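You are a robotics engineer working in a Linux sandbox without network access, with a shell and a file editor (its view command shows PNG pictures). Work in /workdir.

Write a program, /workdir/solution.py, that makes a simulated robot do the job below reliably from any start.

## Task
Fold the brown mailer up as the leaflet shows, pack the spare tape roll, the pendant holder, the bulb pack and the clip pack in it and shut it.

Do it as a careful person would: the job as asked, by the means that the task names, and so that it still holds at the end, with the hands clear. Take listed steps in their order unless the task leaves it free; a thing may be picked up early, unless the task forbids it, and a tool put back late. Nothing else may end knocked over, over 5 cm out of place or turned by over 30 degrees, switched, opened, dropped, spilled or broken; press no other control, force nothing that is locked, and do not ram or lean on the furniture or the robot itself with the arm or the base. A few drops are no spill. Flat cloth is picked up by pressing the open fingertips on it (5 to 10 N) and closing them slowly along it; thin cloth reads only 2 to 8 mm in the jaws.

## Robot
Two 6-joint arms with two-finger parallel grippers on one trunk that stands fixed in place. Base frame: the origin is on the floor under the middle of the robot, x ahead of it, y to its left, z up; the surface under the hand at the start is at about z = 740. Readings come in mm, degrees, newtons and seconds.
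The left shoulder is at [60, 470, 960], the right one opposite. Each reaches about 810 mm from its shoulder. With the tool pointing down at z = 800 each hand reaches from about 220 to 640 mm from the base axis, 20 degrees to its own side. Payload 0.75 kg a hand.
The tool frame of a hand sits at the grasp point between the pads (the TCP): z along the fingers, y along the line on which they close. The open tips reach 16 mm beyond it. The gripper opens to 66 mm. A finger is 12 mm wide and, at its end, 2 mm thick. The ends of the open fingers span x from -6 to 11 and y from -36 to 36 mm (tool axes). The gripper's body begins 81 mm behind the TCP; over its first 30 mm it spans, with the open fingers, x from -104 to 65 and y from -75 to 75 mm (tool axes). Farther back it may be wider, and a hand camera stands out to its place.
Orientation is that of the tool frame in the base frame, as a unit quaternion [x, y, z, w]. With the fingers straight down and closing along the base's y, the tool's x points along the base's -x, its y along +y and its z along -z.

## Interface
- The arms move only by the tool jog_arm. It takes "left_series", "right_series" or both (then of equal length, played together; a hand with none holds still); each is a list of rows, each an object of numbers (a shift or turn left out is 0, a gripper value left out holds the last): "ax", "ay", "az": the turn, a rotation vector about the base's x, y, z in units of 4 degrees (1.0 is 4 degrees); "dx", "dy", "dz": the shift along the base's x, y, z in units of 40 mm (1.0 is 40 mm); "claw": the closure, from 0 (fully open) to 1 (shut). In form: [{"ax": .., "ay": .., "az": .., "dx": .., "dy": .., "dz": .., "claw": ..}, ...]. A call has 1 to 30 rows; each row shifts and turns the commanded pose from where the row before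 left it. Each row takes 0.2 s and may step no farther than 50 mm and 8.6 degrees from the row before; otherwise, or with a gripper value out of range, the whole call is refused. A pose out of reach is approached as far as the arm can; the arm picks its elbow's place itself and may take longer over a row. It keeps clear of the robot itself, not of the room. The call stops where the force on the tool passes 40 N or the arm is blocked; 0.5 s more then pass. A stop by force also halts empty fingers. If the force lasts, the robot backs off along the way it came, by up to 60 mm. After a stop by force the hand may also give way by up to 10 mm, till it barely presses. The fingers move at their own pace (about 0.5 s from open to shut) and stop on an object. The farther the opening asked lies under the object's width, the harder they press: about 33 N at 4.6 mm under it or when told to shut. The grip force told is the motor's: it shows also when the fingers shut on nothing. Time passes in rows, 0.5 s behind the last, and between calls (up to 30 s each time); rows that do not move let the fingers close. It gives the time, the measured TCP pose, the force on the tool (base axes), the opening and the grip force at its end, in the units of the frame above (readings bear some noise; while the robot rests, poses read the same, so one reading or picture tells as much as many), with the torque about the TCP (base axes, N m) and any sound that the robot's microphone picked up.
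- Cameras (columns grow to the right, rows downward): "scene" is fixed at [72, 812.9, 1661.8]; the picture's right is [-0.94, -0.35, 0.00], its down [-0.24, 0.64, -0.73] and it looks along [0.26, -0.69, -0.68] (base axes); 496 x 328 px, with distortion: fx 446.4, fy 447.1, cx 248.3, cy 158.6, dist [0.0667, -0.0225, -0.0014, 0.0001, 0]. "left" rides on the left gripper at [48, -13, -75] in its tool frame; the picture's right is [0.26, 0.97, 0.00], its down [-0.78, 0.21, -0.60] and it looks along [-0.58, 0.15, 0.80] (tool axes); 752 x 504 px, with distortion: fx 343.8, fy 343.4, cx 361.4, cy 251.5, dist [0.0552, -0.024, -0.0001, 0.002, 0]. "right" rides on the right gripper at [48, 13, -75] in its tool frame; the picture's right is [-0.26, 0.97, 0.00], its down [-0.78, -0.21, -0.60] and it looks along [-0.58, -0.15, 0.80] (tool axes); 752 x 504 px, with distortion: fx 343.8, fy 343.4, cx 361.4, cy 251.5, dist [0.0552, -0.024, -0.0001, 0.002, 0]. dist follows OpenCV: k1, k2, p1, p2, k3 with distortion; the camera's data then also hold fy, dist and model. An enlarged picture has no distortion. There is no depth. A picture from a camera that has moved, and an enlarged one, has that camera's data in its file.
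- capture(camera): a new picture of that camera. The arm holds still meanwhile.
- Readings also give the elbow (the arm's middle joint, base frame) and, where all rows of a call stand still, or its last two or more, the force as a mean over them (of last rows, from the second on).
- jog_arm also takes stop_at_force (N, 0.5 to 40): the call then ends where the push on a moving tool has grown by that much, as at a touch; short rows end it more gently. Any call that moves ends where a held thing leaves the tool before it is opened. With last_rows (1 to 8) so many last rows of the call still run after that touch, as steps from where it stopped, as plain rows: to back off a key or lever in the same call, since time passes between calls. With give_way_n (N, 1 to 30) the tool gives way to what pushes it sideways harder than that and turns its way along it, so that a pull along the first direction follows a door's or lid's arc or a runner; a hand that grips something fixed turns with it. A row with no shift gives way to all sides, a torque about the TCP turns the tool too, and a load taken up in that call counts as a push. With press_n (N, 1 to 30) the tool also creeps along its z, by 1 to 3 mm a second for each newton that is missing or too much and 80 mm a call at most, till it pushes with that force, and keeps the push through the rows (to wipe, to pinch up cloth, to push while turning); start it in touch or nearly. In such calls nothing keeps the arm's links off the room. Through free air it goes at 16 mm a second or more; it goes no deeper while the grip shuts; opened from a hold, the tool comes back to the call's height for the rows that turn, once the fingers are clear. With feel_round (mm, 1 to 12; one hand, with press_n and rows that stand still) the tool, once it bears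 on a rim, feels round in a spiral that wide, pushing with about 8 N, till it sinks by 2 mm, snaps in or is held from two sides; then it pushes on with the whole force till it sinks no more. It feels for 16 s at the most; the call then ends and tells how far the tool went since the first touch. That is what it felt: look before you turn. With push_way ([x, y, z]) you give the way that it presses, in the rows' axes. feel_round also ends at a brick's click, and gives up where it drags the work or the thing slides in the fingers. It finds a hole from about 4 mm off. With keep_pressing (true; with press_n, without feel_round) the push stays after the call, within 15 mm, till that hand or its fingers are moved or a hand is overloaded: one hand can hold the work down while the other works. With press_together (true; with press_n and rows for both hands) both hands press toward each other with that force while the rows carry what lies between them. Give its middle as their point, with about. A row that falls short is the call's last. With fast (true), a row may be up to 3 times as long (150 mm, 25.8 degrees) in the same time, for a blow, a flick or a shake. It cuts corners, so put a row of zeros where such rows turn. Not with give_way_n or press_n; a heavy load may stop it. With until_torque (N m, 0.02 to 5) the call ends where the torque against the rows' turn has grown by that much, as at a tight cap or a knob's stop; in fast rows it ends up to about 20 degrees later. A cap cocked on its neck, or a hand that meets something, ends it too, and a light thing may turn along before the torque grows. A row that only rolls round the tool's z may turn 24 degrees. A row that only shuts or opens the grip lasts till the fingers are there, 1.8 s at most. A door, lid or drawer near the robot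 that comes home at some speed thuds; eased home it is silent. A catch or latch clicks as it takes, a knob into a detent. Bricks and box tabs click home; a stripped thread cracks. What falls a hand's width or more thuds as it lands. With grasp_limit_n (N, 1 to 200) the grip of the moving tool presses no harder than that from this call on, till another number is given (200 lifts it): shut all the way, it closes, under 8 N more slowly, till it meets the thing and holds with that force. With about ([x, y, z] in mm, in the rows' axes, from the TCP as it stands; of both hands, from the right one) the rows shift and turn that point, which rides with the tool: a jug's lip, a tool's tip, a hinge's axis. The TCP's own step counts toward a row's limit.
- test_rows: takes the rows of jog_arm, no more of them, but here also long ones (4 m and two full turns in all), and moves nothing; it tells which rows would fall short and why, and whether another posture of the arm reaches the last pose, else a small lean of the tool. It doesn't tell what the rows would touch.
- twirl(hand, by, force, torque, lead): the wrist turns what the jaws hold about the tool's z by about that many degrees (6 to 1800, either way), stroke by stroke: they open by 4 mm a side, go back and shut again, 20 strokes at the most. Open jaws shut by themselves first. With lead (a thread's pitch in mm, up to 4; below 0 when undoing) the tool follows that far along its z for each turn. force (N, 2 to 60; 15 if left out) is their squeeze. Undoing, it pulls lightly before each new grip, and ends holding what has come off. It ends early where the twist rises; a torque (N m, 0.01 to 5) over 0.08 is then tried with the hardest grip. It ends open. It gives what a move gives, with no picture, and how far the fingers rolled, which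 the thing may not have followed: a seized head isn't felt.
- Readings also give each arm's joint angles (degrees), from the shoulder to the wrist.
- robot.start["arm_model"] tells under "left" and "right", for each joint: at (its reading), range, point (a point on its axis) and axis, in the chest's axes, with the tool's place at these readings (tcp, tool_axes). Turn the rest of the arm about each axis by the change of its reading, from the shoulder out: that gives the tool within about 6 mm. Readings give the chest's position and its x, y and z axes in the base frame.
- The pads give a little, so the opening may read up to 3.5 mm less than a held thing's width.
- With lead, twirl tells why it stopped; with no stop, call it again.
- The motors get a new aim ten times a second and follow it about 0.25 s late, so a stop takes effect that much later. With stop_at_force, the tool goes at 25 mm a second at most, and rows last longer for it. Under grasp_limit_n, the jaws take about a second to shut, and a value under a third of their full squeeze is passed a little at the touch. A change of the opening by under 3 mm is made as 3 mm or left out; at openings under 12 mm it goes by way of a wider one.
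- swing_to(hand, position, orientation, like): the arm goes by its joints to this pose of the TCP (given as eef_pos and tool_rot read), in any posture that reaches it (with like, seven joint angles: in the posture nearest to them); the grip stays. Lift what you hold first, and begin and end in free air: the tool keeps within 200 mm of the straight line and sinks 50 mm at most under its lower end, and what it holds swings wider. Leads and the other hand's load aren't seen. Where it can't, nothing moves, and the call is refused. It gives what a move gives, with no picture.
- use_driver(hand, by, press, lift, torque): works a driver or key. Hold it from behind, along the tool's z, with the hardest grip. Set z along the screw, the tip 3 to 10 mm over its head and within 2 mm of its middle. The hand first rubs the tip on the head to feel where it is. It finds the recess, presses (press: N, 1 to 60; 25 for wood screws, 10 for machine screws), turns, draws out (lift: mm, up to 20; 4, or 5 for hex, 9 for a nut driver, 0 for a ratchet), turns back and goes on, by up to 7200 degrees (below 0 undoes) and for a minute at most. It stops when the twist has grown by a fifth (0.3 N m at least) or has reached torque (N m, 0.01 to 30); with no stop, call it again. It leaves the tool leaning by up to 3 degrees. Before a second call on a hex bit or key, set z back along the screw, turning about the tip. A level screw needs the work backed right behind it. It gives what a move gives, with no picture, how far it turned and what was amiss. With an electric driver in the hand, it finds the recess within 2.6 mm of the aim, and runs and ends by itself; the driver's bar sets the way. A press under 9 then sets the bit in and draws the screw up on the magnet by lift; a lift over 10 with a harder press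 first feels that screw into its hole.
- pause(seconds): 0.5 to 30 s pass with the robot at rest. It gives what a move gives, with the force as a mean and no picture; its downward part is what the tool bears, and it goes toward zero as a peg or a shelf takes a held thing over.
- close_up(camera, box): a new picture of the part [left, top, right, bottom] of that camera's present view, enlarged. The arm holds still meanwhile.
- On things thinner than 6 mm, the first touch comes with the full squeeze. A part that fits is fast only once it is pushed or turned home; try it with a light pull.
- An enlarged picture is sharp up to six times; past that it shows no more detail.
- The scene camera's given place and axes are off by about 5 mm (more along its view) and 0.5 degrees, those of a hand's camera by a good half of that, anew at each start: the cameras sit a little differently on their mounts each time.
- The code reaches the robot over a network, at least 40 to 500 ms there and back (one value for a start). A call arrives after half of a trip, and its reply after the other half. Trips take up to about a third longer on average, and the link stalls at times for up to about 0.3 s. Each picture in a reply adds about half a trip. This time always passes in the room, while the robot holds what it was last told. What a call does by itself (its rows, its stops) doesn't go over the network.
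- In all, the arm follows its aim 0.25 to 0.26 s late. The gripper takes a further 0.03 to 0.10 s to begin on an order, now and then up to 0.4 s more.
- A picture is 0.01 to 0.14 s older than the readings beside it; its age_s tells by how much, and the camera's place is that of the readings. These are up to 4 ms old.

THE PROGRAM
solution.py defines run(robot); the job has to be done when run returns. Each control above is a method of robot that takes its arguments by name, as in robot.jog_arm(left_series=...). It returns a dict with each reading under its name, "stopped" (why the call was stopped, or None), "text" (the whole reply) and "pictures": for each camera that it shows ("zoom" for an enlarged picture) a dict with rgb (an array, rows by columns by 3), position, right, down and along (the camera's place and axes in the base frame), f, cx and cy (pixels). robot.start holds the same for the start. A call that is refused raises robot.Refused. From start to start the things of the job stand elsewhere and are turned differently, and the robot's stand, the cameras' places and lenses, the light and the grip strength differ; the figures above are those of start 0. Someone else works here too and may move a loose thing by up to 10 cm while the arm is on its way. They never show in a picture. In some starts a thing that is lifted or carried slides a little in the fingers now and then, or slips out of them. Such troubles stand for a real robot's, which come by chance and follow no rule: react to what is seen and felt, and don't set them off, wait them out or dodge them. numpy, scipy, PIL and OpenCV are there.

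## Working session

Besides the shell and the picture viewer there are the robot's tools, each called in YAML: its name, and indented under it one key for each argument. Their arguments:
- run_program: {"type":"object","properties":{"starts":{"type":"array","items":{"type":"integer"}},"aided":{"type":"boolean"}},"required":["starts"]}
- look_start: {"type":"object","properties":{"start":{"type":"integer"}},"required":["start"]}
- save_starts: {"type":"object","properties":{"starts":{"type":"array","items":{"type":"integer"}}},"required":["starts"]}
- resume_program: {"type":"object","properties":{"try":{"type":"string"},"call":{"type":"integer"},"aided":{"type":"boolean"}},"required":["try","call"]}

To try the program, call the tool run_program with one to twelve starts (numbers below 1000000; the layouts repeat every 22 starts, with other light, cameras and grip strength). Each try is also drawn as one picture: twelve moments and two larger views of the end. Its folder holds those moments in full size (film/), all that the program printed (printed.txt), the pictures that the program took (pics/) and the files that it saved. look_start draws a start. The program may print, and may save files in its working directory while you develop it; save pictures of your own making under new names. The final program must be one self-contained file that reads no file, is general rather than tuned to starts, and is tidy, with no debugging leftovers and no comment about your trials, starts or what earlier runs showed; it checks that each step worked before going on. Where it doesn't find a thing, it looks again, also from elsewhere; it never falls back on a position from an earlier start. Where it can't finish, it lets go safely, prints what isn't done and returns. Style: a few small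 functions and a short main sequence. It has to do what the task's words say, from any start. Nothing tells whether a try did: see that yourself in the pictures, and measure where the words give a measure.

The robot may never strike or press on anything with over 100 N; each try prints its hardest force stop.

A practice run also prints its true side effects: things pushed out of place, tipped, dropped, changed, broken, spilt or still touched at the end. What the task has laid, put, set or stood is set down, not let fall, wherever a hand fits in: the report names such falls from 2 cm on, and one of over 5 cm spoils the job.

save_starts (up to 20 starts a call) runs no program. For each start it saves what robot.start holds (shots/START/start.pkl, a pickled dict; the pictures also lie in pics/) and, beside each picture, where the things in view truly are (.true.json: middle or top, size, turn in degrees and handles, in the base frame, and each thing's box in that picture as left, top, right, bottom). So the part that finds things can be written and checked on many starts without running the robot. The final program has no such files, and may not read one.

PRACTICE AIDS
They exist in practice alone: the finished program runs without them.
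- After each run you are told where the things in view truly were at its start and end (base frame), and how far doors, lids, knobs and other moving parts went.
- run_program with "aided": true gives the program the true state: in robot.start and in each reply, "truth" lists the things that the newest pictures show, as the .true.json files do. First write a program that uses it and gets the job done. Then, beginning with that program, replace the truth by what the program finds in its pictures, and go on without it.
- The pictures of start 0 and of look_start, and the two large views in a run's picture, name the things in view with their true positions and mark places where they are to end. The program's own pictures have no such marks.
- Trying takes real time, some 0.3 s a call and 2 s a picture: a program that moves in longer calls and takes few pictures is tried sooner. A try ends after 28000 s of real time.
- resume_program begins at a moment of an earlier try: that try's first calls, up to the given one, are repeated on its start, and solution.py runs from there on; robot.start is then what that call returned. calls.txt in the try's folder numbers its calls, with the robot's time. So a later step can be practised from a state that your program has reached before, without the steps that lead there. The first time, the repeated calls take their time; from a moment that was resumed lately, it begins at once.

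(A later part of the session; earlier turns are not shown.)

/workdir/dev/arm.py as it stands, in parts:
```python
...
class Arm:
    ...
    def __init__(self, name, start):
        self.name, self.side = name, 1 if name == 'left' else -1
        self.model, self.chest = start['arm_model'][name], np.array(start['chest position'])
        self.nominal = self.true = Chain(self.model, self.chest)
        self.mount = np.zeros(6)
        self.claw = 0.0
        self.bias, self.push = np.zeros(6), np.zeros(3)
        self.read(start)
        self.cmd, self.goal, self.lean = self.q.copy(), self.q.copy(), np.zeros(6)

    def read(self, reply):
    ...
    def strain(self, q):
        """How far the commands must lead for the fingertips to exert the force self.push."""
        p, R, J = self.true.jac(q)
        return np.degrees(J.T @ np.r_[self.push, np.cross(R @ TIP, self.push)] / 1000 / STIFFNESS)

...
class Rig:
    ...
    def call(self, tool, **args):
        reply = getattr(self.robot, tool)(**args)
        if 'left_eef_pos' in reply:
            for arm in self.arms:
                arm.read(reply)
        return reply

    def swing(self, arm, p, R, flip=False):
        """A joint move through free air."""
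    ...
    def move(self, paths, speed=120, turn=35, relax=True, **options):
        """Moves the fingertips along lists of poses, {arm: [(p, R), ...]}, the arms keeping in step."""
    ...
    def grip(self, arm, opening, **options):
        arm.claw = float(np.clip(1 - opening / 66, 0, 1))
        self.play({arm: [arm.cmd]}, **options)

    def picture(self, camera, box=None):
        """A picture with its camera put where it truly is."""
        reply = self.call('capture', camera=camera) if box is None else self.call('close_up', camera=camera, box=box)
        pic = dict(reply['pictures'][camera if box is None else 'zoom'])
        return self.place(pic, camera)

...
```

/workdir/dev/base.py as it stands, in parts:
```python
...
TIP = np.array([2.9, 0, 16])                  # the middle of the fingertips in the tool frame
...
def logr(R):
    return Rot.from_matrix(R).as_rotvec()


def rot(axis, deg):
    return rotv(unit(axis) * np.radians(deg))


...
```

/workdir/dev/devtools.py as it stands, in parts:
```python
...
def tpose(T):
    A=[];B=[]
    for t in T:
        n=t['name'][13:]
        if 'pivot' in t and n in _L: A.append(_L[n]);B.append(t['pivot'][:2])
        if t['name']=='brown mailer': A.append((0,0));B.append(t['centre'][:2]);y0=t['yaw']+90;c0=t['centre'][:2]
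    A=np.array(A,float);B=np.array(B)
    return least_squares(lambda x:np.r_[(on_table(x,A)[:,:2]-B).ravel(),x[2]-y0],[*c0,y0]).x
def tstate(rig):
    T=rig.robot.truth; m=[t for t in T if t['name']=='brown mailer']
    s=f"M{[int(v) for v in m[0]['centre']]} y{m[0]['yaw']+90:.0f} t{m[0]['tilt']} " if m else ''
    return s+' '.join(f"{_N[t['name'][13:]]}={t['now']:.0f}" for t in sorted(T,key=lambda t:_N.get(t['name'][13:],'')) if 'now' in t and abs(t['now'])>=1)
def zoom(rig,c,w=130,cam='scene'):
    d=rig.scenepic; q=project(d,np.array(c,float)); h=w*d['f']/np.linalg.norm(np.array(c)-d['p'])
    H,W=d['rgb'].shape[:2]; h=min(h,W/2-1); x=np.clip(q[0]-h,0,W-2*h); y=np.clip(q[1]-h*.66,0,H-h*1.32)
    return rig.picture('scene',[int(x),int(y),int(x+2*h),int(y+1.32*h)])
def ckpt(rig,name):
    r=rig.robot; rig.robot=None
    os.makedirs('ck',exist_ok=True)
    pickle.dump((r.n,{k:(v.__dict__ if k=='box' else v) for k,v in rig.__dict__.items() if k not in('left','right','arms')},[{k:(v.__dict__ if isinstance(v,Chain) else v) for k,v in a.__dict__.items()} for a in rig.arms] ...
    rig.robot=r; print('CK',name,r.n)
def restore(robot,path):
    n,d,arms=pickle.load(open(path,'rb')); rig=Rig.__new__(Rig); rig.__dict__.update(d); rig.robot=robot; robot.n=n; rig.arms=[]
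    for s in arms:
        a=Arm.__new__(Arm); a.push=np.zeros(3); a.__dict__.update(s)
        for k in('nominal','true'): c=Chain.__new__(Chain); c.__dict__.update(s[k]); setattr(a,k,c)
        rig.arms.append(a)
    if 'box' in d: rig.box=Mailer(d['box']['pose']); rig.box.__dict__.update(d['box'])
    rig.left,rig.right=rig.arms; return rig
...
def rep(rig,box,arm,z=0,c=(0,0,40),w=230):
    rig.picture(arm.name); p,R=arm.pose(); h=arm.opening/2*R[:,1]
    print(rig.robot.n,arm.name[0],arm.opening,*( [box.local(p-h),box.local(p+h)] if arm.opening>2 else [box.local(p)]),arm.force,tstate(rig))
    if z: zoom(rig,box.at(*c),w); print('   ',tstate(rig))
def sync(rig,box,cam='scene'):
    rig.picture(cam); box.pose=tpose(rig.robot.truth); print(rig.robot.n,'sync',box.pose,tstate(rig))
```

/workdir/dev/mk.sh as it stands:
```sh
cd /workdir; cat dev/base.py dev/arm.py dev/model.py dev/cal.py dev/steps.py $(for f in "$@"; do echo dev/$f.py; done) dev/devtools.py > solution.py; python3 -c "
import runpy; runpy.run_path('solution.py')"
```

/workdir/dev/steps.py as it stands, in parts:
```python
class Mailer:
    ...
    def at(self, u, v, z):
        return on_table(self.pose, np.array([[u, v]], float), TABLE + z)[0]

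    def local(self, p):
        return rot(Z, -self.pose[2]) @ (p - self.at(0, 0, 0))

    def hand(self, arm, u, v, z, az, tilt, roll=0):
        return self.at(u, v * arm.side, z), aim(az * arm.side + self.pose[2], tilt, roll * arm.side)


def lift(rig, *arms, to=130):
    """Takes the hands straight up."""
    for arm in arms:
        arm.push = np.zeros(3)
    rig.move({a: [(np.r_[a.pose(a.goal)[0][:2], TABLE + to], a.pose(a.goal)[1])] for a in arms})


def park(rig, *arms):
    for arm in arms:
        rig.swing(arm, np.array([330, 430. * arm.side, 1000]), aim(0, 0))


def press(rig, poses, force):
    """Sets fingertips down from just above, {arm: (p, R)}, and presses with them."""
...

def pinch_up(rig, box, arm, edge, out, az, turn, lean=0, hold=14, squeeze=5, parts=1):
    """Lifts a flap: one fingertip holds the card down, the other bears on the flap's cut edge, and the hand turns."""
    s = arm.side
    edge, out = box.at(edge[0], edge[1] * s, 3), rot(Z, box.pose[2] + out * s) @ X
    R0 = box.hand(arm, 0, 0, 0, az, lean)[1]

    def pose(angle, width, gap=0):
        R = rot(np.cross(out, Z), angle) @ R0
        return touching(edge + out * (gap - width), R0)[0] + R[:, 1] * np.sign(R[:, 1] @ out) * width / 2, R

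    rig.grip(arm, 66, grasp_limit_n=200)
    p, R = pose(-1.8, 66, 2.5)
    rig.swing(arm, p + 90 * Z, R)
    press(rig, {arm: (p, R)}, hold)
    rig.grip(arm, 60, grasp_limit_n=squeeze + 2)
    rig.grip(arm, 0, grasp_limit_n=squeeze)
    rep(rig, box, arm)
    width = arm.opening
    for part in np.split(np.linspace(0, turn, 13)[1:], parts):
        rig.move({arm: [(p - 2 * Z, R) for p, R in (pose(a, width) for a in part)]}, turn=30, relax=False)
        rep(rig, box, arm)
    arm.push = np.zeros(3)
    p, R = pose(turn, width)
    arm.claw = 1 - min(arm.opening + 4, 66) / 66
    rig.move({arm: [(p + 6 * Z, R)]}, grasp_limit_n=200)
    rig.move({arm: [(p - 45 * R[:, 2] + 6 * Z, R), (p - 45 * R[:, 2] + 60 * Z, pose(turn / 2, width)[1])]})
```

View /workdir/v/a.png

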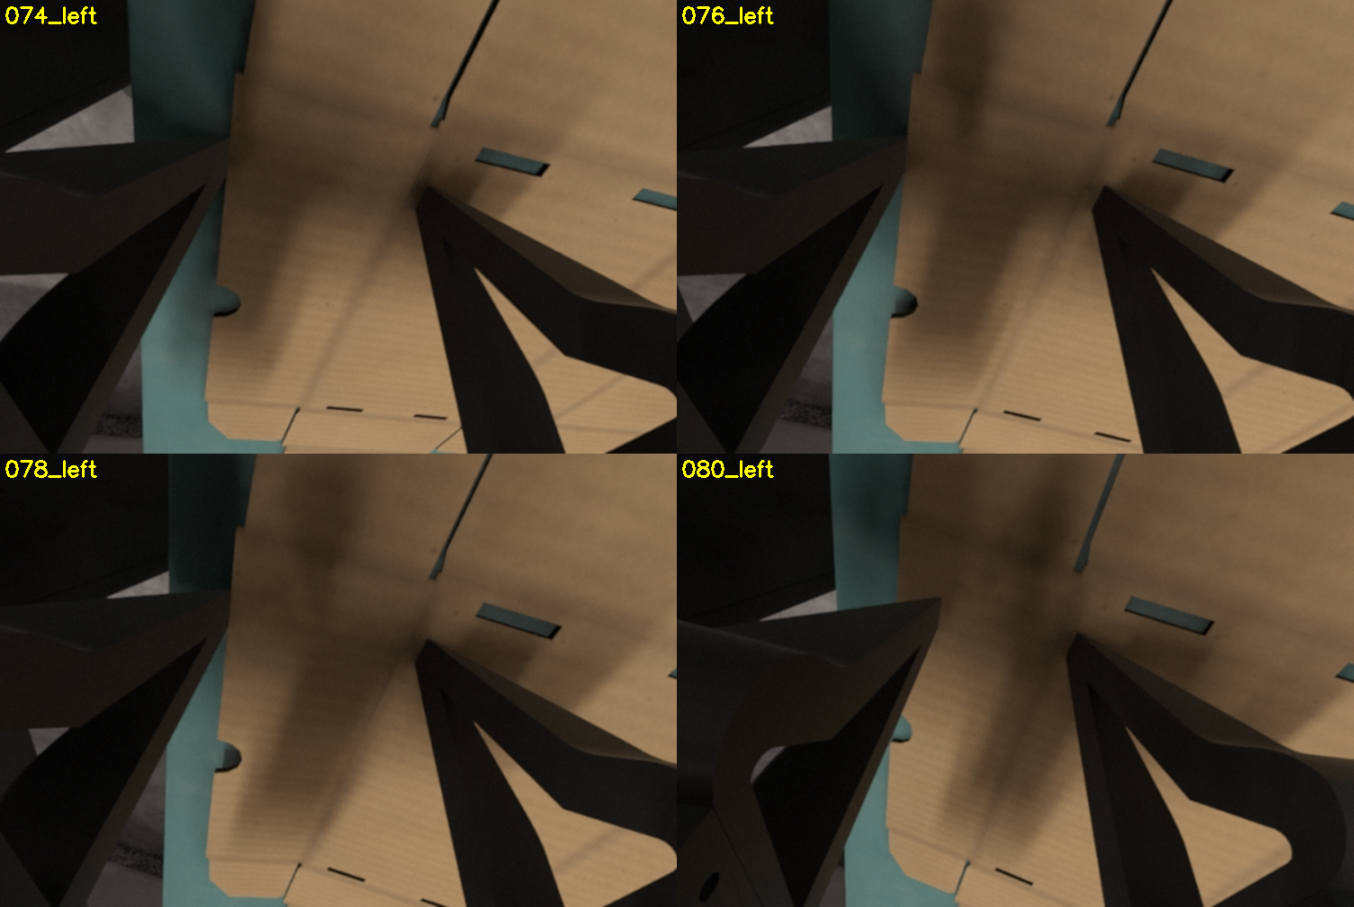

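```bash
cd /workdir && python3 - <<'EOF'
s=open('dev/arm.py').read()
s=s.replace("self.bias, self.push = np.zeros(6), np.zeros(3)","self.bias, self.push, self.pusher = np.zeros(6), np.zeros(3), np.zeros(3)")
s=s.replace("np.cross(R @ TIP, self.push)","np.cross(R @ (TIP + self.pusher), self.push)")
open('dev/arm.py','w').write(s)
s=open('dev/devtools.py').read()
s=s.replace("a.push=np.zeros(3); a.__dict__","a.push=np.zeros(3); a.pusher=np.zeros(3); a.__dict__")
s=s.replace("arm.force,tstate(rig))\n    if z","arm.force,rig.robot.log[-2][3].get(arm.name+'_grasp_force'),tstate(rig))\n    if z")
open('dev/devtools.py','w').write(s)
s=open('dev/steps.py').read()
s=s.replace("""    for part in np.split""","""    arm.pusher = -Y * np.sign(R[:, 1] @ out) * width / 2
    for part in np.split""")
s=s.replace("turn=30, relax=False)\n        rep","turn=rate, relax=False)\n        rep").replace("parts=1):","parts=1, rate=12):")
s=s.replace("    arm.push = np.zeros(3)\n    p, R = pose(turn","    arm.push, arm.pusher = np.zeros(3), np.zeros(3)\n    p, R = pose(turn")
open('dev/steps.py','w').write(s)
EOF
cat > dev/exp7.py <<'EOF'
def main(robot):
    rig=restore(robot,'/workdir/runs/024_start13/ck_drag.pkl'); box=rig.box
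    L,R=rig.arms
    pinch_up(rig,box,L,(-114.5,70),180,-90,24,hold=16,squeeze=6,parts=6,rate=8); sync(rig,box)
    pinch_up(rig,box,L,(-114.5,70),180,-90,30,hold=24,squeeze=18,parts=6,rate=12); sync(rig,box)
    pinch_up(rig,box,L,(112,103),0,-90,30,hold=24,squeeze=18,parts=6); sync(rig,box)
EOF
sh dev/mk.sh exp7
```

```text
(no output)
```

resume_program:
  try: "024_start13"
  call: 48
  aided: true

```text
start 13: the program ran to its end; ended at 158 s after 78 calls; force stops 0; side effects: none; picture: runs/026_start13/film.png
truly, at the start (base frame, mm): brown mailer middle [342.0, -2.0, 741.0], turned -79.0 degrees; spare tape roll middle [335.0, 346.0, 748.0], turned 62.0 degrees; brown mailer inside top [346.0, -1.0, 743.0], turned -79.0 degrees; pendant holder middle [542.0, 233.0, 756.0], turned -69.0 degrees; bulb pack middle [413.0, -310.0, 755.0], turned -80.0 degrees; clip pack middle [509.0, -315.0, 751.0], turned -84.0 degrees; brown mailer right outer wall middle [366.0, -122.0, 741.0], turned to -0.0 degrees (shut 90.0, open 0.0); brown mailer right front ear middle [282.0, -131.0, 741.0], turned to -0.0 degrees (shut 90.0, open 0.0); brown mailer right wall top middle [372.0, -154.0, 741.0], turned to 0.0 degrees (shut 90.0, open 0.0); brown mailer right inner wall middle [378.0, -185.0, 741.0], turned to 0.0 degrees (shut 90.0, open 0.0); brown mailer right back ear middle [447.0, -98.0, 741.0], turned to 0.0 degrees (shut 90.0, open 0.0); brown mailer front wall middle [259.0, -18.0, 741.0], turned to 0.0 degrees (shut 90.0, open 0.0); brown mailer back wall middle [427.0, 14.0, 741.0], turned to -0.0 degrees (shut 90.0, open 0.0); brown mailer right lid wing middle [529.0, -71.0, 741.0], turned to 0.0 degrees (shut 90.0,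 open 0.0); brown mailer left front ear middle [238.0, 95.0, 741.0], turned to -0.0 degrees (shut 90.0, open 0.0); brown mailer left outer wall middle [319.0, 118.0, 741.0], turned to -0.0 degrees (shut 90.0, open 0.0)
truly, at the end (base frame, mm): brown mailer middle [348.0, 9.0, 742.0], turned -85.0 degrees; spare tape roll middle [335.0, 346.0, 748.0], turned 62.0 degrees; brown mailer inside top [352.0, 9.0, 743.0], turned -85.0 degrees; pendant holder middle [542.0, 233.0, 756.0], turned -69.0 degrees; bulb pack middle [413.0, -310.0, 755.0], turned -80.0 degrees; clip pack middle [509.0, -315.0, 751.0], turned -84.0 degrees; brown mailer left back ear middle [423.0, 130.0, 742.0], turned to 0.6 degrees (shut 90.0, open 0.0); brown mailer left outer wall middle [338.0, 131.0, 742.0], turned to -0.0 degrees (shut 90.0, open 0.0); brown mailer left wall top middle [336.0, 164.0, 742.0], turned to 0.2 degrees (shut 90.0, open 0.0); brown mailer left inner wall middle [333.0, 195.0, 742.0], turned to 0.0 degrees (shut 90.0, open 0.0); brown mailer back wall middle [433.0, 16.0, 742.0], turned to 0.0 degrees (shut 90.0, open 0.0); brown mailer left lid wing middle [509.0, 126.0, 742.0], turned to 0.0 degrees (shut 90.0, open 0.0); brown mailer left front ear middle [255.0, 117.0, 742.0], turned to 0.1 degrees (shut 90.0, open 0.0); brown mailer lid middle [517.0, 23.0, 742.0], turned to -0.0 degrees (shut 90.0, open 0.0); brown mailer right back ear middle [441.0, -99.0, 742.0], turned to 0.0 degrees (shut 90.0, open 0.0); brown mailer right outer wall middle [358.0, -113.0, 742.0], turned to -0.0 degrees (shut 90.0, open 0.0)
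truly, parts that move: brown mailer right outer wall turns from 90 (shut) to 0 (open) degrees: -0 at the start, -0 to -0 on the way, -0 at the end; brown mailer right front ear turns from 90 (shut) to 0 (open) degrees: -0 at the start, -0 to -0 on the way, 0 at the end; brown mailer right wall top turns from 90 (shut) to 0 (open) degrees: 0 at the start, 0 to 0 on the way, 0 at the end; brown mailer right inner wall turns from 90 (shut) to 0 (open) degrees: 0 at the start, 0 to 0 on the way, -0 at the end; brown mailer right back ear turns from 90 (shut) to 0 (open) degrees: 0 at the start, 0 to 0 on the way, 0 at the end; brown mailer front wall turns from 90 (shut) to 0 (open) degrees: 0 at the start, 0 to 10.4 on the way, 0 at the end; brown mailer back wall turns from 90 (shut) to 0 (open) degrees: -0 at the start, -0 to 7.9 on the way, 0 at the end; brown mailer right lid wing turns from 90 (shut) to 0 (open) degrees: 0 at the start, 0 to 0 on the way, -0 at the end
60 l 62.5 [-113.4   69.    -0.1] [-50.9  69.1   2.2] [ 0.9 -0.4 20.1] 6.0 M[355, -1, 742] y3 t0 
62 l 62.3 [-113.3   68.6    7.4] [-51.2  68.8   2.5] [-0.6  2.1 16.5] 4.9 M[355, -1, 741] y3 t0 front=7
64 l 62.3 [-112.6   68.6   11.2] [-50.8  68.6   2.9] [-1.2  1.2 14.8] 4.8 M[355, -1, 741] y3 t0 front=10
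66 l 46.5 [-99.3  70.6  11.9] [-53.7  70.2   2.8] [ 2.1  1.4 14.6] 0.7 M[352, 0, 742] y3 t0 
68 l 16.3 [-81.9  74.6   7.1] [-66.1  74.5   2.9] [ 3.   0.4 10. ] 0.8 M[343, 3, 742] y3 t0 
70 l 0.0 [-76.7  77.5   2.5] [-2.9  3.8  8. ] 5.5 M[336, 5, 742] y4 t0 
72 l 0.0 [-76.3  78.    2.5] [-5.3  4.1  8.3] 5.5 M[336, 5, 742] y3 t0 
75 sync [337.2   5.    3.1] M[337, 5, 742] y3 t0 
  ! 82 left hand out of reach, approached as far as the arm can: row 1 (row 1: the arm would meet the robot's body; short by 4.0 mm and 0.0 degrees)
  ! 83 left hand out of reach, approached as far as the arm can: row 1 (row 1: the arm would meet the robot's body; short by 29.0 mm and 4.0 degrees)
86 l 0.0 [-83.4  67.4   5.7] [-0.8  2.2  1.1] 2.6 M[337, 5, 742] y3 t0 
88 l 0.0 [-109.2   68.1    8.8] [-2.3  5.8  1.9] 2.1 M[337, 5, 742] y3 t0 
90 l 0.0 [-103.8   69.1    8.3] [-3.4  5.   0.4] 2.0 M[337, 5, 742] y3 t0 
92 l 0.0 [-99.8  71.3   6.4] [-4.   5.2  0.4] 1.9 M[337, 5, 742] y3 t0 
94 l 0.0 [-94.9  73.2   4.3] [-3.4  5.3  1.6] 2.7 M[337, 5, 742] y3 t0 
96 l 0.0 [-91.4  74.8   2.9] [-4.4  4.3  3.7] 2.0 M[337, 5, 742] y3 t0 
98 l 0.0 [-89.   75.6   2.8] [-5.7  6.9  8. ] 2.3 M[339, 5, 742] y3 t0 
101 sync [339.4   5.    2.9] M[339, 5, 742] y3 t0 
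111 l 62.1 [ 50.3 103.3   2.5] [112.4 103.    0.8] [ 5.7 -3.8 29.9] 15.6 M[339, 5, 742] y3 t0 
113 l 61.9 [ 50.1 103.4   2.6] [111.8 103.2   8.4] [ 5.6 -6.8 16.8] 14.6 M[339, 5, 742] y3 t0 back=8 bearL=3
115 l 33.1 [ 55.1 104.6   2.8] [ 87.8 104.8   8. ] [-3.6 -2.4 11.8] 0.0 M[342, 6, 741] y3 t0 
117 l 0.0 [ 65.5 104.9   2.4] [-0.5 -5.4 13.6] 21.6 M[351, 7, 742] y3 t0 
119 l 0.0 [ 65.3 105.1   2.4] [ 5.3 -8.2  9.2] 20.7 M[351, 7, 742] y3 t0 
121 l 0.0 [ 63.4 107.7   2.2] [ 5.8 -7.1  7.6] 21.1 M[351, 8, 742] y4 t0 
123 l 0.0 [ 61.1 109.7   2.5] [ 6.8 -6.3  7.3] 21.5 M[350, 9, 742] y4 t0 
126 sync [347.7   9.1   4.7] M[348, 9, 742] y5 t0
```

```bash
cd /workdir && cat > dev/exp7.py <<'EOF'
def trial(rig,box,arm,edge,out,az,a0,hold,squeeze,turn,hingeu):
    edge3, out = box.at(edge[0], edge[1], 3), rot(Z, box.pose[2] + out) @ X
    R0 = box.hand(arm, 0, 0, 0, az, 0)[1]
    def pose(angle, width, gap=0):
        R = rot(np.cross(out, Z), angle) @ R0
        return edge3 + out * (gap - width) + R[:, 1] * np.sign(R[:, 1] @ out) * width / 2, R
    rig.grip(arm, 66, grasp_limit_n=200)
    p, R = pose(a0, 66, 2.5)
    rig.swing(arm, p + 50 * Z, R)
    press(rig, {arm: (p, R)}, hold)
    rig.grip(arm, 60, grasp_limit_n=max(squeeze,7))
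    rig.grip(arm, 50, grasp_limit_n=squeeze)
    rep(rig, box, arm); width=arm.opening
    arm.pusher = -Y * np.sign(R[:, 1] @ out) * width / 2
    rig.move({arm: [(p - 2 * Z, R) for p, R in (pose(a, width) for a in np.linspace(0,turn,3)[1:])]}, turn=20, relax=False)
    s=''
    for k in range(7):
        rig.picture('left'); t=[t['now'] for t in rig.robot.truth if t['name'].endswith(hingeu)]
        s+=f" {rig.robot.log[-2][3]['time_s']}:{t}"
        if k==0: p,R=arm.pose(); print(box.local(p-R[:,1]*arm.opening/2),box.local(p+R[:,1]*arm.opening/2))
        if t and t[0]<1: break
        rig.call('pause',seconds=.5)
    print(s)
    arm.push, arm.pusher = np.zeros(3), np.zeros(3)
    lift(rig,arm,to=50); box.pose=tpose(rig.robot.truth); sync(rig,box,'left')
def main(robot):
    rig=restore(robot,'/workdir/runs/024_start13/ck_drag.pkl'); box=rig.box
    L,R=rig.arms
    trial(rig,box,L,(0,215.4),90,0,-1.8,16,6,6,'left inner wall')
    trial(rig,box,L,(-114.5,70),180,-90,-3,18,3,6,'front wall')
    trial(rig,box,L,(112,103),0,-90,-3,18,6,6,'back wall')
    trial(rig,box,L,(112,103),0,-90,-3,18,14,6,'back wall')
EOF
sh dev/mk.sh exp7
```

```text
(no output)
```

resume_program:
  try: "024_start13"
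  call: 48
  aided: true

```text
start 13: the program ran to its end; ended at 175 s after 89 calls; force stops 0; side effects: none; picture: runs/027_start13/film.png
truly, at the start (base frame, mm): brown mailer middle [342.0, -2.0, 741.0], turned -79.0 degrees; spare tape roll middle [335.0, 346.0, 748.0], turned 62.0 degrees; brown mailer inside top [346.0, -1.0, 743.0], turned -79.0 degrees; pendant holder middle [542.0, 233.0, 756.0], turned -69.0 degrees; bulb pack middle [413.0, -310.0, 755.0], turned -80.0 degrees; clip pack middle [509.0, -315.0, 751.0], turned -84.0 degrees; brown mailer right outer wall middle [366.0, -122.0, 741.0], turned to -0.0 degrees (shut 90.0, open 0.0); brown mailer right front ear middle [282.0, -131.0, 741.0], turned to -0.0 degrees (shut 90.0, open 0.0); brown mailer right wall top middle [372.0, -154.0, 741.0], turned to 0.0 degrees (shut 90.0, open 0.0); brown mailer right inner wall middle [378.0, -185.0, 741.0], turned to 0.0 degrees (shut 90.0, open 0.0); brown mailer right back ear middle [447.0, -98.0, 741.0], turned to 0.0 degrees (shut 90.0, open 0.0); brown mailer front wall middle [259.0, -18.0, 741.0], turned to 0.0 degrees (shut 90.0, open 0.0); brown mailer back wall middle [427.0, 14.0, 741.0], turned to -0.0 degrees (shut 90.0, open 0.0); brown mailer right lid wing middle [529.0, -71.0, 741.0], turned to 0.0 degrees (shut 90.0, open 0.0); brown mailer left front ear middle [238.0, 95.0, 741.0], turned to -0.0 degrees (shut 90.0, open 0.0); brown mailer left outer wall middle [319.0, 118.0, 741.0], turned to -0.0 degrees (shut 90.0, open 0.0)
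truly, at the end (base frame, mm): brown mailer middle [346.0, 3.0, 741.0], turned -86.0 degrees; spare tape roll middle [335.0, 346.0, 748.0], turned 62.0 degrees; pendant holder middle [542.0, 233.0, 756.0], turned -69.0 degrees; bulb pack middle [413.0, -310.0, 755.0], turned -80.0 degrees; clip pack middle [509.0, -315.0, 751.0], turned -84.0 degrees; brown mailer left back ear middle [421.0, 124.0, 742.0], turned to 0.9 degrees (shut 90.0, open 0.0); brown mailer left lid wing middle [508.0, 119.0, 742.0], turned to -0.0 degrees (shut 90.0, open 0.0); brown mailer left outer wall middle [337.0, 125.0, 742.0], turned to 0.0 degrees (shut 90.0, open 0.0); brown mailer back wall middle [432.0, 10.0, 741.0], turned to -0.0 degrees (shut 90.0, open 0.0); brown mailer left wall top middle [334.0, 157.0, 742.0], turned to 0.5 degrees (shut 90.0, open 0.0); brown mailer left inner wall middle [332.0, 189.0, 742.0], turned to 0.6 degrees (shut 90.0, open 0.0); brown mailer lid middle [515.0, 16.0, 742.0], turned to 0.1 degrees (shut 90.0, open 0.0); brown mailer tuck flap middle [595.0, 23.0, 742.0], turned to -0.1 degrees (shut 90.0, open 0.0); brown mailer front wall middle [261.0, -4.0, 742.0], turned to 0.6 degrees (shut 90.0, open 0.0); brown mailer right back ear middle [439.0, -105.0, 742.0], turned to 0.0 degrees (shut 90.0, open 0.0); brown mailer right lid wing middle [524.0, -87.0, 742.0], turned to -0.0 degrees (shut 90.0, open 0.0)
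truly, parts that move: brown mailer right outer wall turns from 90 (shut) to 0 (open) degrees: -0 at the start, -0 to -0 on the way, 0 at the end; brown mailer right front ear turns from 90 (shut) to 0 (open) degrees: -0 at the start, -0 to -0 on the way, 0 at the end; brown mailer right wall top turns from 90 (shut) to 0 (open) degrees: 0 at the start, 0 to 0 on the way, 0 at the end; brown mailer right inner wall turns from 90 (shut) to 0 (open) degrees: 0 at the start, 0 to 0 on the way, 0 at the end; brown mailer right back ear turns from 90 (shut) to 0 (open) degrees: 0 at the start, 0 to 0 on the way, 0 at the end; brown mailer front wall turns from 90 (shut) to 0 (open) degrees: 0 at the start, 0 to 0.7 on the way, 0.6 at the end; brown mailer back wall turns from 90 (shut) to 0 (open) degrees: -0 at the start, -0.1 to 9.3 on the way, -0 at the end; brown mailer right lid wing turns from 90 (shut) to 0 (open) degrees: 0 at the start, 0 to 0 on the way, -0 at the end
59 l 63.1 [  0.7 151.2   2.2] [  0.7 214.2  -0.3] [-0.1 -0.4 20.4] 7.0 M[355, -1, 742] y3 t0 
[  0.7 151.3   2.3] [  0.7 213.6   8.8]
 85.4:[4.6] 86.8:[4.6] 88.1:[4.6] 89.4:[4.7] 90.7:[4.7] 92.1:[4.7] 93.4:[4.7]
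76 sync [354.9  -1.    3.1] M[355, -1, 742] y3 t0 
88 l 60.6 [-115.4   69.8   -0.6] [-54.9  70.    2.2] [-0.8  6.4 24.3] 2.8 M[353, -1, 742] y3 t0 
[-106.8   70.     8.1] [-55.8  70.2   2.6]
 116.5:[0.7]
92 sync [351.2   0.    3.1] M[351, 0, 742] y3 t0 
104 l 63.5 [ 50.1 102.2   2.5] [113.5 101.7  -0.3] [ 3.2 -3.6 23.5] 4.8 M[352, 0, 742] y3 t0 
[ 49.8 102.6   2.6] [112.5 102.7   9.4]
 142.2:[9.2] 143.5:[9.3] 144.8:[9.3] 146.2:[9.3] 147.5:[9.3] 148.8:[9.3] 150.2:[9.3]
121 sync [350.3   1.7   3.8] M[350, 2, 742] y4 t0 
133 l 62.1 [ 51.3 103.2   2.7] [113.3 102.8  -0.1] [-0.8  1.6 21.1] 12.3 M[351, 2, 742] y4 t0 
[ 56.1 105.    2.8] [107.5 104.9   8.8]
 172.5:[0.0]
137 sync [346.2   3.    4.2] M[346, 3, 741] y4 t0
```

```bash
cd /workdir && python3 - <<'EOF'
s=open('dev/steps.py').read()
s=s.replace("""    for part in np.split""","""    arm.push = arm.push - inward * out
    for part in np.split""")
s=s.replace("(pose(a, width) for a in part)","(pose(a, width, -2 - drift * a) for a in part)").replace("parts=1, rate=12):","parts=1, rate=20, inward=5, drift=0.15):")
s=s.replace("    p, R = pose(turn, width)\n","    p, R = pose(turn, width, -2 - drift * turn)\n").replace("pose(-1.8, 66, 2.5)","pose(-2.6, 66, 2)")
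open('dev/steps.py','w').write(s)
EOF
cat > dev/exp7.py <<'EOF'
def main(robot):
    rig=restore(robot,'/workdir/runs/024_start13/ck_drag.pkl'); box=rig.box
    L,R=rig.arms
    pinch_up(rig,box,L,(-114.5,70),180,-90,40,hold=16,squeeze=7,parts=4); sync(rig,box); ckpt(rig,'front')
    pinch_up(rig,box,L,(112,103),0,-90,50,hold=16,squeeze=7,parts=4); park(rig,L); sync(rig,box); ckpt(rig,'back'); zoom(rig,box.at(60,0,30),250)
EOF
sh dev/mk.sh exp7
```

```text
(no output)
```

resume_program:
  try: "024_start13"
  call: 48
  aided: true

```text
start 13: the program ran to its end; ended at 133 s after 48 calls; force stops 0; side effects: none; picture: runs/028_start13/film.png
truly, at the start (base frame, mm): brown mailer middle [342.0, -2.0, 741.0], turned -79.0 degrees; spare tape roll middle [335.0, 346.0, 748.0], turned 62.0 degrees; brown mailer inside top [346.0, -1.0, 743.0], turned -79.0 degrees; pendant holder middle [542.0, 233.0, 756.0], turned -69.0 degrees; bulb pack middle [413.0, -310.0, 755.0], turned -80.0 degrees; clip pack middle [509.0, -315.0, 751.0], turned -84.0 degrees; brown mailer right outer wall middle [366.0, -122.0, 741.0], turned to -0.0 degrees (shut 90.0, open 0.0); brown mailer right front ear middle [282.0, -131.0, 741.0], turned to -0.0 degrees (shut 90.0, open 0.0); brown mailer right wall top middle [372.0, -154.0, 741.0], turned to 0.0 degrees (shut 90.0, open 0.0); brown mailer right inner wall middle [378.0, -185.0, 741.0], turned to 0.0 degrees (shut 90.0, open 0.0); brown mailer right back ear middle [447.0, -98.0, 741.0], turned to 0.0 degrees (shut 90.0, open 0.0); brown mailer front wall middle [259.0, -18.0, 741.0], turned to 0.0 degrees (shut 90.0, open 0.0); brown mailer back wall middle [427.0, 14.0, 741.0], turned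 to -0.0 degrees (shut 90.0, open 0.0); brown mailer right lid wing middle [529.0, -71.0, 741.0], turned to 0.0 degrees (shut 90.0, open 0.0); brown mailer left front ear middle [238.0, 95.0, 741.0], turned to -0.0 degrees (shut 90.0, open 0.0); brown mailer left outer wall middle [319.0, 118.0, 741.0], turned to -0.0 degrees (shut 90.0, open 0.0)
truly, at the end (base frame, mm): brown mailer middle [334.0, 32.0, 742.0], turned -95.0 degrees; spare tape roll middle [335.0, 346.0, 748.0], turned 62.0 degrees; brown mailer inside top [338.0, 31.0, 743.0], turned -95.0 degrees; pendant holder middle [542.0, 233.0, 756.0], turned -69.0 degrees; bulb pack middle [413.0, -310.0, 755.0], turned -80.0 degrees; clip pack middle [509.0, -315.0, 751.0], turned -84.0 degrees; brown mailer left inner wall middle [349.0, 218.0, 742.0], turned to 0.1 degrees (shut 90.0, open 0.0); brown mailer left wall top middle [347.0, 186.0, 742.0], turned to 0.2 degrees (shut 90.0, open 0.0); brown mailer right inner wall middle [318.0, -154.0, 743.0], turned to 0.5 degrees (shut 90.0, open 0.0); brown mailer left outer wall middle [344.0, 154.0, 742.0], turned to 0.1 degrees (shut 90.0, open 0.0); brown mailer left front ear middle [259.0, 153.0, 742.0], turned to -0.0 degrees (shut 90.0, open 0.0); brown mailer right wall top middle [321.0, -123.0, 742.0], turned to 0.7 degrees (shut 90.0, open 0.0); brown mailer left back ear middle [427.0, 139.0, 742.0], turned to 0.4 degrees (shut 90.0, open 0.0); brown mailer right outer wall middle [323.0, -90.0, 742.0], turned to 0.5 degrees (shut 90.0, open 0.0); brown mailer right back ear middle [408.0, -90.0, 742.0], turned to 0.8 degrees (shut 90.0, open 0.0)
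truly, parts that move: brown mailer right outer wall turns from 90 (shut) to 0 (open) degrees: -0 at the start, -0 to 1.8 on the way, 0.5 at the end; brown mailer right front ear turns from 90 (shut) to 0 (open) degrees: -0 at the start, -0 to -0 on the way, 0 at the end; brown mailer right wall top turns from 90 (shut) to 0 (open) degrees: 0 at the start, 0 to 0.7 on the way, 0.7 at the end; brown mailer right inner wall turns from 90 (shut) to 0 (open) degrees: 0 at the start, 0 to 0.5 on the way, 0.5 at the end; brown mailer right back ear turns from 90 (shut) to 0 (open) degrees: 0 at the start, 0 to 0.8 on the way, 0.8 at the end; brown mailer front wall turns from 90 (shut) to 0 (open) degrees: 0 at the start, 0 to 1 on the way, 0.7 at the end; brown mailer back wall turns from 90 (shut) to 0 (open) degrees: -0 at the start, -0.2 to -0 on the way, -0.2 at the end; brown mailer right lid wing turns from 90 (shut) to 0 (open) degrees: 0 at the start, 0 to 0.6 on the way, 0.6 at the end
60 l 62.5 [-114.6   68.5   -0.6] [-52.2  68.9   2.2] [ 1.6 -1.2 21.6] 7.7 M[354, -1, 742] y3 t0 
62 l 41.0 [-70.5  79.7   7.5] [-29.8  79.2   2.7] [-1.5 -0.9 12. ] 0.0 M[375, 8, 742] y1 t0 front=1
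64 l 15.4 [-46.2  87.2   6.8] [-31.3  87.1   2.9] [-2.7  0.7 11.6] 0.1 M[373, 15, 742] y0 t0 front=1
66 l 0.0 [-32.9  93.8   3.1] [-5.9  2.4  9. ] 21.7 M[371, 19, 742] y0 t0 front=1
68 l 0.0 [-29.7  96.8   3.1] [-8.4  2.1 12.2] 20.9 M[373, 21, 742] y0 t0 front=1
71 sync [373.4  21.4  -0.3] M[373, 21, 742] y0 t0 front=1
CK front 71
83 l 64.0 [ 49.3 103.6   2.3] [113.2 103.3  -0.4] [ 0.   1.2 23.4] 7.3 M[374, 21, 742] y0 t0 front=1
85 l 39.7 [28.6 91.9  2.6] [67.8 92.2  8.8] [2.7 1.  7.7] 0.1 M[351, 9, 742] y-1 t0 
87 l 6.1 [33.6 90.   2.9] [39.3 90.3  5. ] [ 2.3 -4.5  9.6] 0.1 M[355, 9, 741] y-1 t0 
89 l 0.0 [32.6 95.8  2.6] [ 4.9 -7.5  3. ] 4.0 M[353, 12, 742] y-1 t0 
91 l 0.0 [28.3 98.4  3. ] [ 6.3 -4.2 11.1] 4.3 M[350, 15, 742] y0 t0 
95 sync [334.   32.   -4.9] M[334, 32, 742] y-5 t0 
CK back 95
```

```bash
cd /workdir && cat > dev/exp7.py <<'EOF'
def trial(rig,box,arm,edge,out,az,a0,hold,squeeze,seq,name,Lr):
    edge3, out = box.at(edge[0], edge[1], 3), rot(Z, box.pose[2] + out) @ X
    R0 = box.hand(arm, 0, 0, 0, az, 0)[1]
    def pose(angle, width, gap=0):
        R = rot(np.cross(out, Z), angle) @ R0
        return edge3 + out * (gap - width) + R[:, 1] * np.sign(R[:, 1] @ out) * width / 2, R
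    rig.grip(arm, 66, grasp_limit_n=200)
    p, R = pose(a0, 66, 2.5)
    rig.swing(arm, p + 50 * Z, R)
    press(rig, {arm: (p, R)}, hold)
    rig.grip(arm, 60, grasp_limit_n=max(squeeze,7))
    rig.grip(arm, 0, grasp_limit_n=squeeze)
    width=arm.opening; sg=np.sign(R[:, 1] @ out)
    arm.pusher = -Y * sg * width / 2
    gap=(arm.pose()[0]-edge3)@out+width/2
    def show(tag):
        rig.picture('left'); t=[t['now'] for t in rig.robot.truth if t['name'].endswith(name)][0]
        p,R=arm.pose(); A,B=box.local(p-sg*R[:,1]*arm.opening/2),box.local(p+sg*R[:,1]*arm.opening/2); o=rig.robot.log[-2][3]
        e=np.degrees(logr(R@arm.pose(arm.goal)[1].T))
        print(tag,t,'off %.2f'%(B[2]-1.5-Lr*np.sin(np.radians(t))),arm.opening,A,'rot',e,'F',arm.force,o['left_grasp_force'],'dq',arm.q-arm.goal)
        return t
    show('start')
    for a,rate in seq:
        rig.move({arm: [(p - 2 * Z, R) for p, R in [pose(a, width,gap)]]}, turn=rate, relax=False)
        if show((a,rate))<1.5: break
    arm.push, arm.pusher = np.zeros(3), np.zeros(3)
    lift(rig,arm,to=50); sync(rig,box,'left')
def main(robot):
    rig=restore(robot,'/workdir/runs/024_start13/ck_drag.pkl'); box=rig.box
    L,R=rig.arms
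    trial(rig,box,L,(-114.5,70),180,-90,-2.2,16,7,[(5,2),(9,2),(5,2),(9,2),(5,20),(9,20),(12,20),(15,20),(18,20)],'front wall',58)
    trial(rig,box,L,(0,215.4),90,0,-2.2,16,7,[(5,2),(9,2),(5,20),(9,20)],'left inner wall',57*2.1)
    trial(rig,box,L,(112,103),0,-90,-2.2,16,7,[(5,20),(9,20),(12,20),(15,20),(18,20)],'back wall',57)
EOF
sh dev/mk.sh exp7
```

```text
(no output)
```

resume_program:
  try: "024_start13"
  call: 48
  aided: true

```text
start 13: the program ran to its end; ended at 152 s after 61 calls; force stops 0; side effects: none; picture: runs/029_start13/film.png
truly, at the start (base frame, mm): brown mailer middle [342.0, -2.0, 741.0], turned -79.0 degrees; spare tape roll middle [335.0, 346.0, 748.0], turned 62.0 degrees; brown mailer inside top [346.0, -1.0, 743.0], turned -79.0 degrees; pendant holder middle [542.0, 233.0, 756.0], turned -69.0 degrees; bulb pack middle [413.0, -310.0, 755.0], turned -80.0 degrees; clip pack middle [509.0, -315.0, 751.0], turned -84.0 degrees; brown mailer right outer wall middle [366.0, -122.0, 741.0], turned to -0.0 degrees (shut 90.0, open 0.0); brown mailer right front ear middle [282.0, -131.0, 741.0], turned to -0.0 degrees (shut 90.0, open 0.0); brown mailer right wall top middle [372.0, -154.0, 741.0], turned to 0.0 degrees (shut 90.0, open 0.0); brown mailer right inner wall middle [378.0, -185.0, 741.0], turned to 0.0 degrees (shut 90.0, open 0.0); brown mailer right back ear middle [447.0, -98.0, 741.0], turned to 0.0 degrees (shut 90.0, open 0.0); brown mailer front wall middle [259.0, -18.0, 741.0], turned to 0.0 degrees (shut 90.0, open 0.0); brown mailer back wall middle [427.0, 14.0, 741.0], turned to -0.0 degrees (shut 90.0, open 0.0); brown mailer right lid wing middle [529.0, -71.0, 741.0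], turned to 0.0 degrees (shut 90.0, open 0.0); brown mailer left front ear middle [238.0, 95.0, 741.0], turned to -0.0 degrees (shut 90.0, open 0.0); brown mailer left outer wall middle [319.0, 118.0, 741.0], turned to -0.0 degrees (shut 90.0, open 0.0)
truly, at the end (base frame, mm): brown mailer middle [352.0, 1.0, 742.0], turned -88.0 degrees; spare tape roll middle [335.0, 346.0, 748.0], turned 62.0 degrees; brown mailer inside top [356.0, 2.0, 743.0], turned -88.0 degrees; pendant holder middle [542.0, 233.0, 756.0], turned -69.0 degrees; bulb pack middle [413.0, -310.0, 755.0], turned -80.0 degrees; clip pack middle [509.0, -315.0, 751.0], turned -84.0 degrees; brown mailer left back ear middle [432.0, 120.0, 742.0], turned to 0.5 degrees (shut 90.0, open 0.0); brown mailer left outer wall middle [347.0, 124.0, 742.0], turned to -0.0 degrees (shut 90.0, open 0.0); brown mailer left wall top middle [346.0, 156.0, 742.0], turned to 0.6 degrees (shut 90.0, open 0.0); brown mailer left lid wing middle [518.0, 111.0, 742.0], turned to -0.0 degrees (shut 90.0, open 0.0); brown mailer back wall middle [438.0, 5.0, 742.0], turned to -0.0 degrees (shut 90.0, open 0.0); brown mailer left inner wall middle [345.0, 188.0, 742.0], turned to -0.0 degrees (shut 90.0, open 0.0); brown mailer lid middle [522.0, 8.0, 742.0], turned to 0.2 degrees (shut 90.0, open 0.0); brown mailer tuck flap middle [602.0, 11.0, 742.0], turned to -0.1 degrees (shut 90.0, open 0.0); brown mailer right back ear middle [441.0, -110.0, 742.0], turned to 0.0 degrees (shut 90.0, open 0.0); brown mailer right lid wing middle [527.0, -95.0, 742.0], turned to -0.0 degrees (shut 90.0, open 0.0)
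truly, parts that move: brown mailer right outer wall turns from 90 (shut) to 0 (open) degrees: -0 at the start, -0 to -0 on the way, -0 at the end; brown mailer right front ear turns from 90 (shut) to 0 (open) degrees: -0 at the start, -0 to -0 on the way, 0 at the end; brown mailer right wall top turns from 90 (shut) to 0 (open) degrees: 0 at the start, 0 to 0 on the way, 0 at the end; brown mailer right inner wall turns from 90 (shut) to 0 (open) degrees: 0 at the start, 0 to 0 on the way, 0 at the end; brown mailer right back ear turns from 90 (shut) to 0 (open) degrees: 0 at the start, 0 to 0 on the way, 0 at the end; brown mailer front wall turns from 90 (shut) to 0 (open) degrees: 0 at the start, 0 to 12 on the way, 0.2 at the end; brown mailer back wall turns from 90 (shut) to 0 (open) degrees: -0 at the start, -0 to 7.8 on the way, -0 at the end; brown mailer right lid wing turns from 90 (shut) to 0 (open) degrees: 0 at the start, 0 to 0 on the way, -0 at the end
start 0.0 off -2.03 62.5 [-51.6  69.3   2.1] rot [-0.2 -0.2 -0.1] F [-0.9  0.7 21.3] 5.7 dq [-0.  -0.1  0.  -0.2 -0.2  0. ]
(5, 2) 8.0 off -1.54 62.3 [-51.4  69.1   2.6] rot [-0.5 -0.   0.3] F [-1.2  4.7 16.2] 5.0 dq [-0.1 -0.3  0.3  0.3 -0.4 -0. ]
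(9, 2) 12.0 off -1.13 62.1 [-51.4  69.    2.7] rot [-0.4  0.   0.2] F [-4.5  3.4 17.1] 4.5 dq [-0.1 -0.2  0.   0.3 -0.1 -0.1]
(5, 2) 7.3 off -0.88 60.4 [-53.7  69.8   2.4] rot [-0.2  0.3  0.3] F [ 3.3 -4.4  7.4] 4.3 dq [-0.  -0.2  0.1  0.5  0.2 -0. ]
(9, 2) 11.1 off -0.84 60.0 [-53.5  69.8   2.6] rot [ 0.2 -0.1  0.2] F [-5.9  6.  18.4] 7.6 dq [ 0.2 -0.1 -0.1 -0.2  0.2  0.5]
(5, 20) 7.6 off -0.56 60.2 [-53.7  70.    2.6] rot [-0.4  0.7  0.2] F [ 4.3 -6.5 11.3] 7.2 dq [-0.3 -0.3  0.1  1.   0.2 -0.7]
(9, 20) 0.2 off 8.22 46.2 [-56.   70.4   2.8] rot [ 0.2 -0.1 -0.1] F [ 0.6  1.2 13.2] 0.2 dq [-0.3  0.2 -0.6 -0.3  0.5 -0.2]
71 sync [350.6   0.4   2.7] M[351, 0, 742] y3 t0 
start -0.2 off -1.77 61.9 [  0.4 152.5   2. ] rot [-0.3 -0.3 -0. ] F [-0.8 -0.5 22.9] 5.2 dq [ 0.1 -0.2  0.1  0.  -0.3  0. ]
(5, 2) 4.1 off -2.13 61.8 [  0.1 152.7   2.3] rot [ 0.3 -0.  -0.5] F [-4.   1.9 16.6] 4.6 dq [ 0.1 -0.1 -0.2 -0.3  0.4 -0.2]
(9, 2) 6.1 off -2.16 61.6 [  0.2 152.7   2.3] rot [ 0.1 -0.1 -0.5] F [-3.3  4.4 18. ] 8.2 dq [ 0.  -0.2 -0.  -0.2  0.2 -0.3]
(5, 20) 4.4 off -2.57 60.6 [  0.3 153.8   2.2] rot [ 0.6 -0.3 -0.5] F [ 4.4 -6.1  8.7] 5.1 dq [ 0.2 -0.1 -0.2 -0.8  0.5  0.2]
(9, 20) 8.7 off -7.51 59.7 [  0.1 154.7   2.4] rot [ 0.4 -0.  -0.3] F [-4.2  7.  19.1] 7.6 dq [ 0.  -0.1 -0.1 -0.3  0.5 -0.1]
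91 sync [349.4   1.1   2.8] M[349, 1, 742] y3 t0 
start 0.0 off -1.70 63.6 [ 49.  102.8   2.4] rot [-0.2  0.1 -0.5] F [ 0.6 -0.2 22.9] 7.2 dq [ 0.  -0.2  0.1  0.3  0.1 -0.6]
(5, 20) 7.8 off -0.90 63.3 [ 48.7 102.9   2.7] rot [-0.2 -0.1 -0.3] F [ 5.7 -6.1 10.1] 6.4 dq [ 0.  -0.4  0.3  0.  -0.2 -0.3]
(9, 20) 0.0 off 8.84 50.5 [ 50.3 103.2   2.7] rot [-0.   0.2  0.3] F [-0.2 -3.2 12.7] 0.7 dq [ 0.4 -0.5  0.9  0.2 -0.2  0.5]
109 sync [352.4   1.5   2.2] M[352, 1, 742] y2 t0
```

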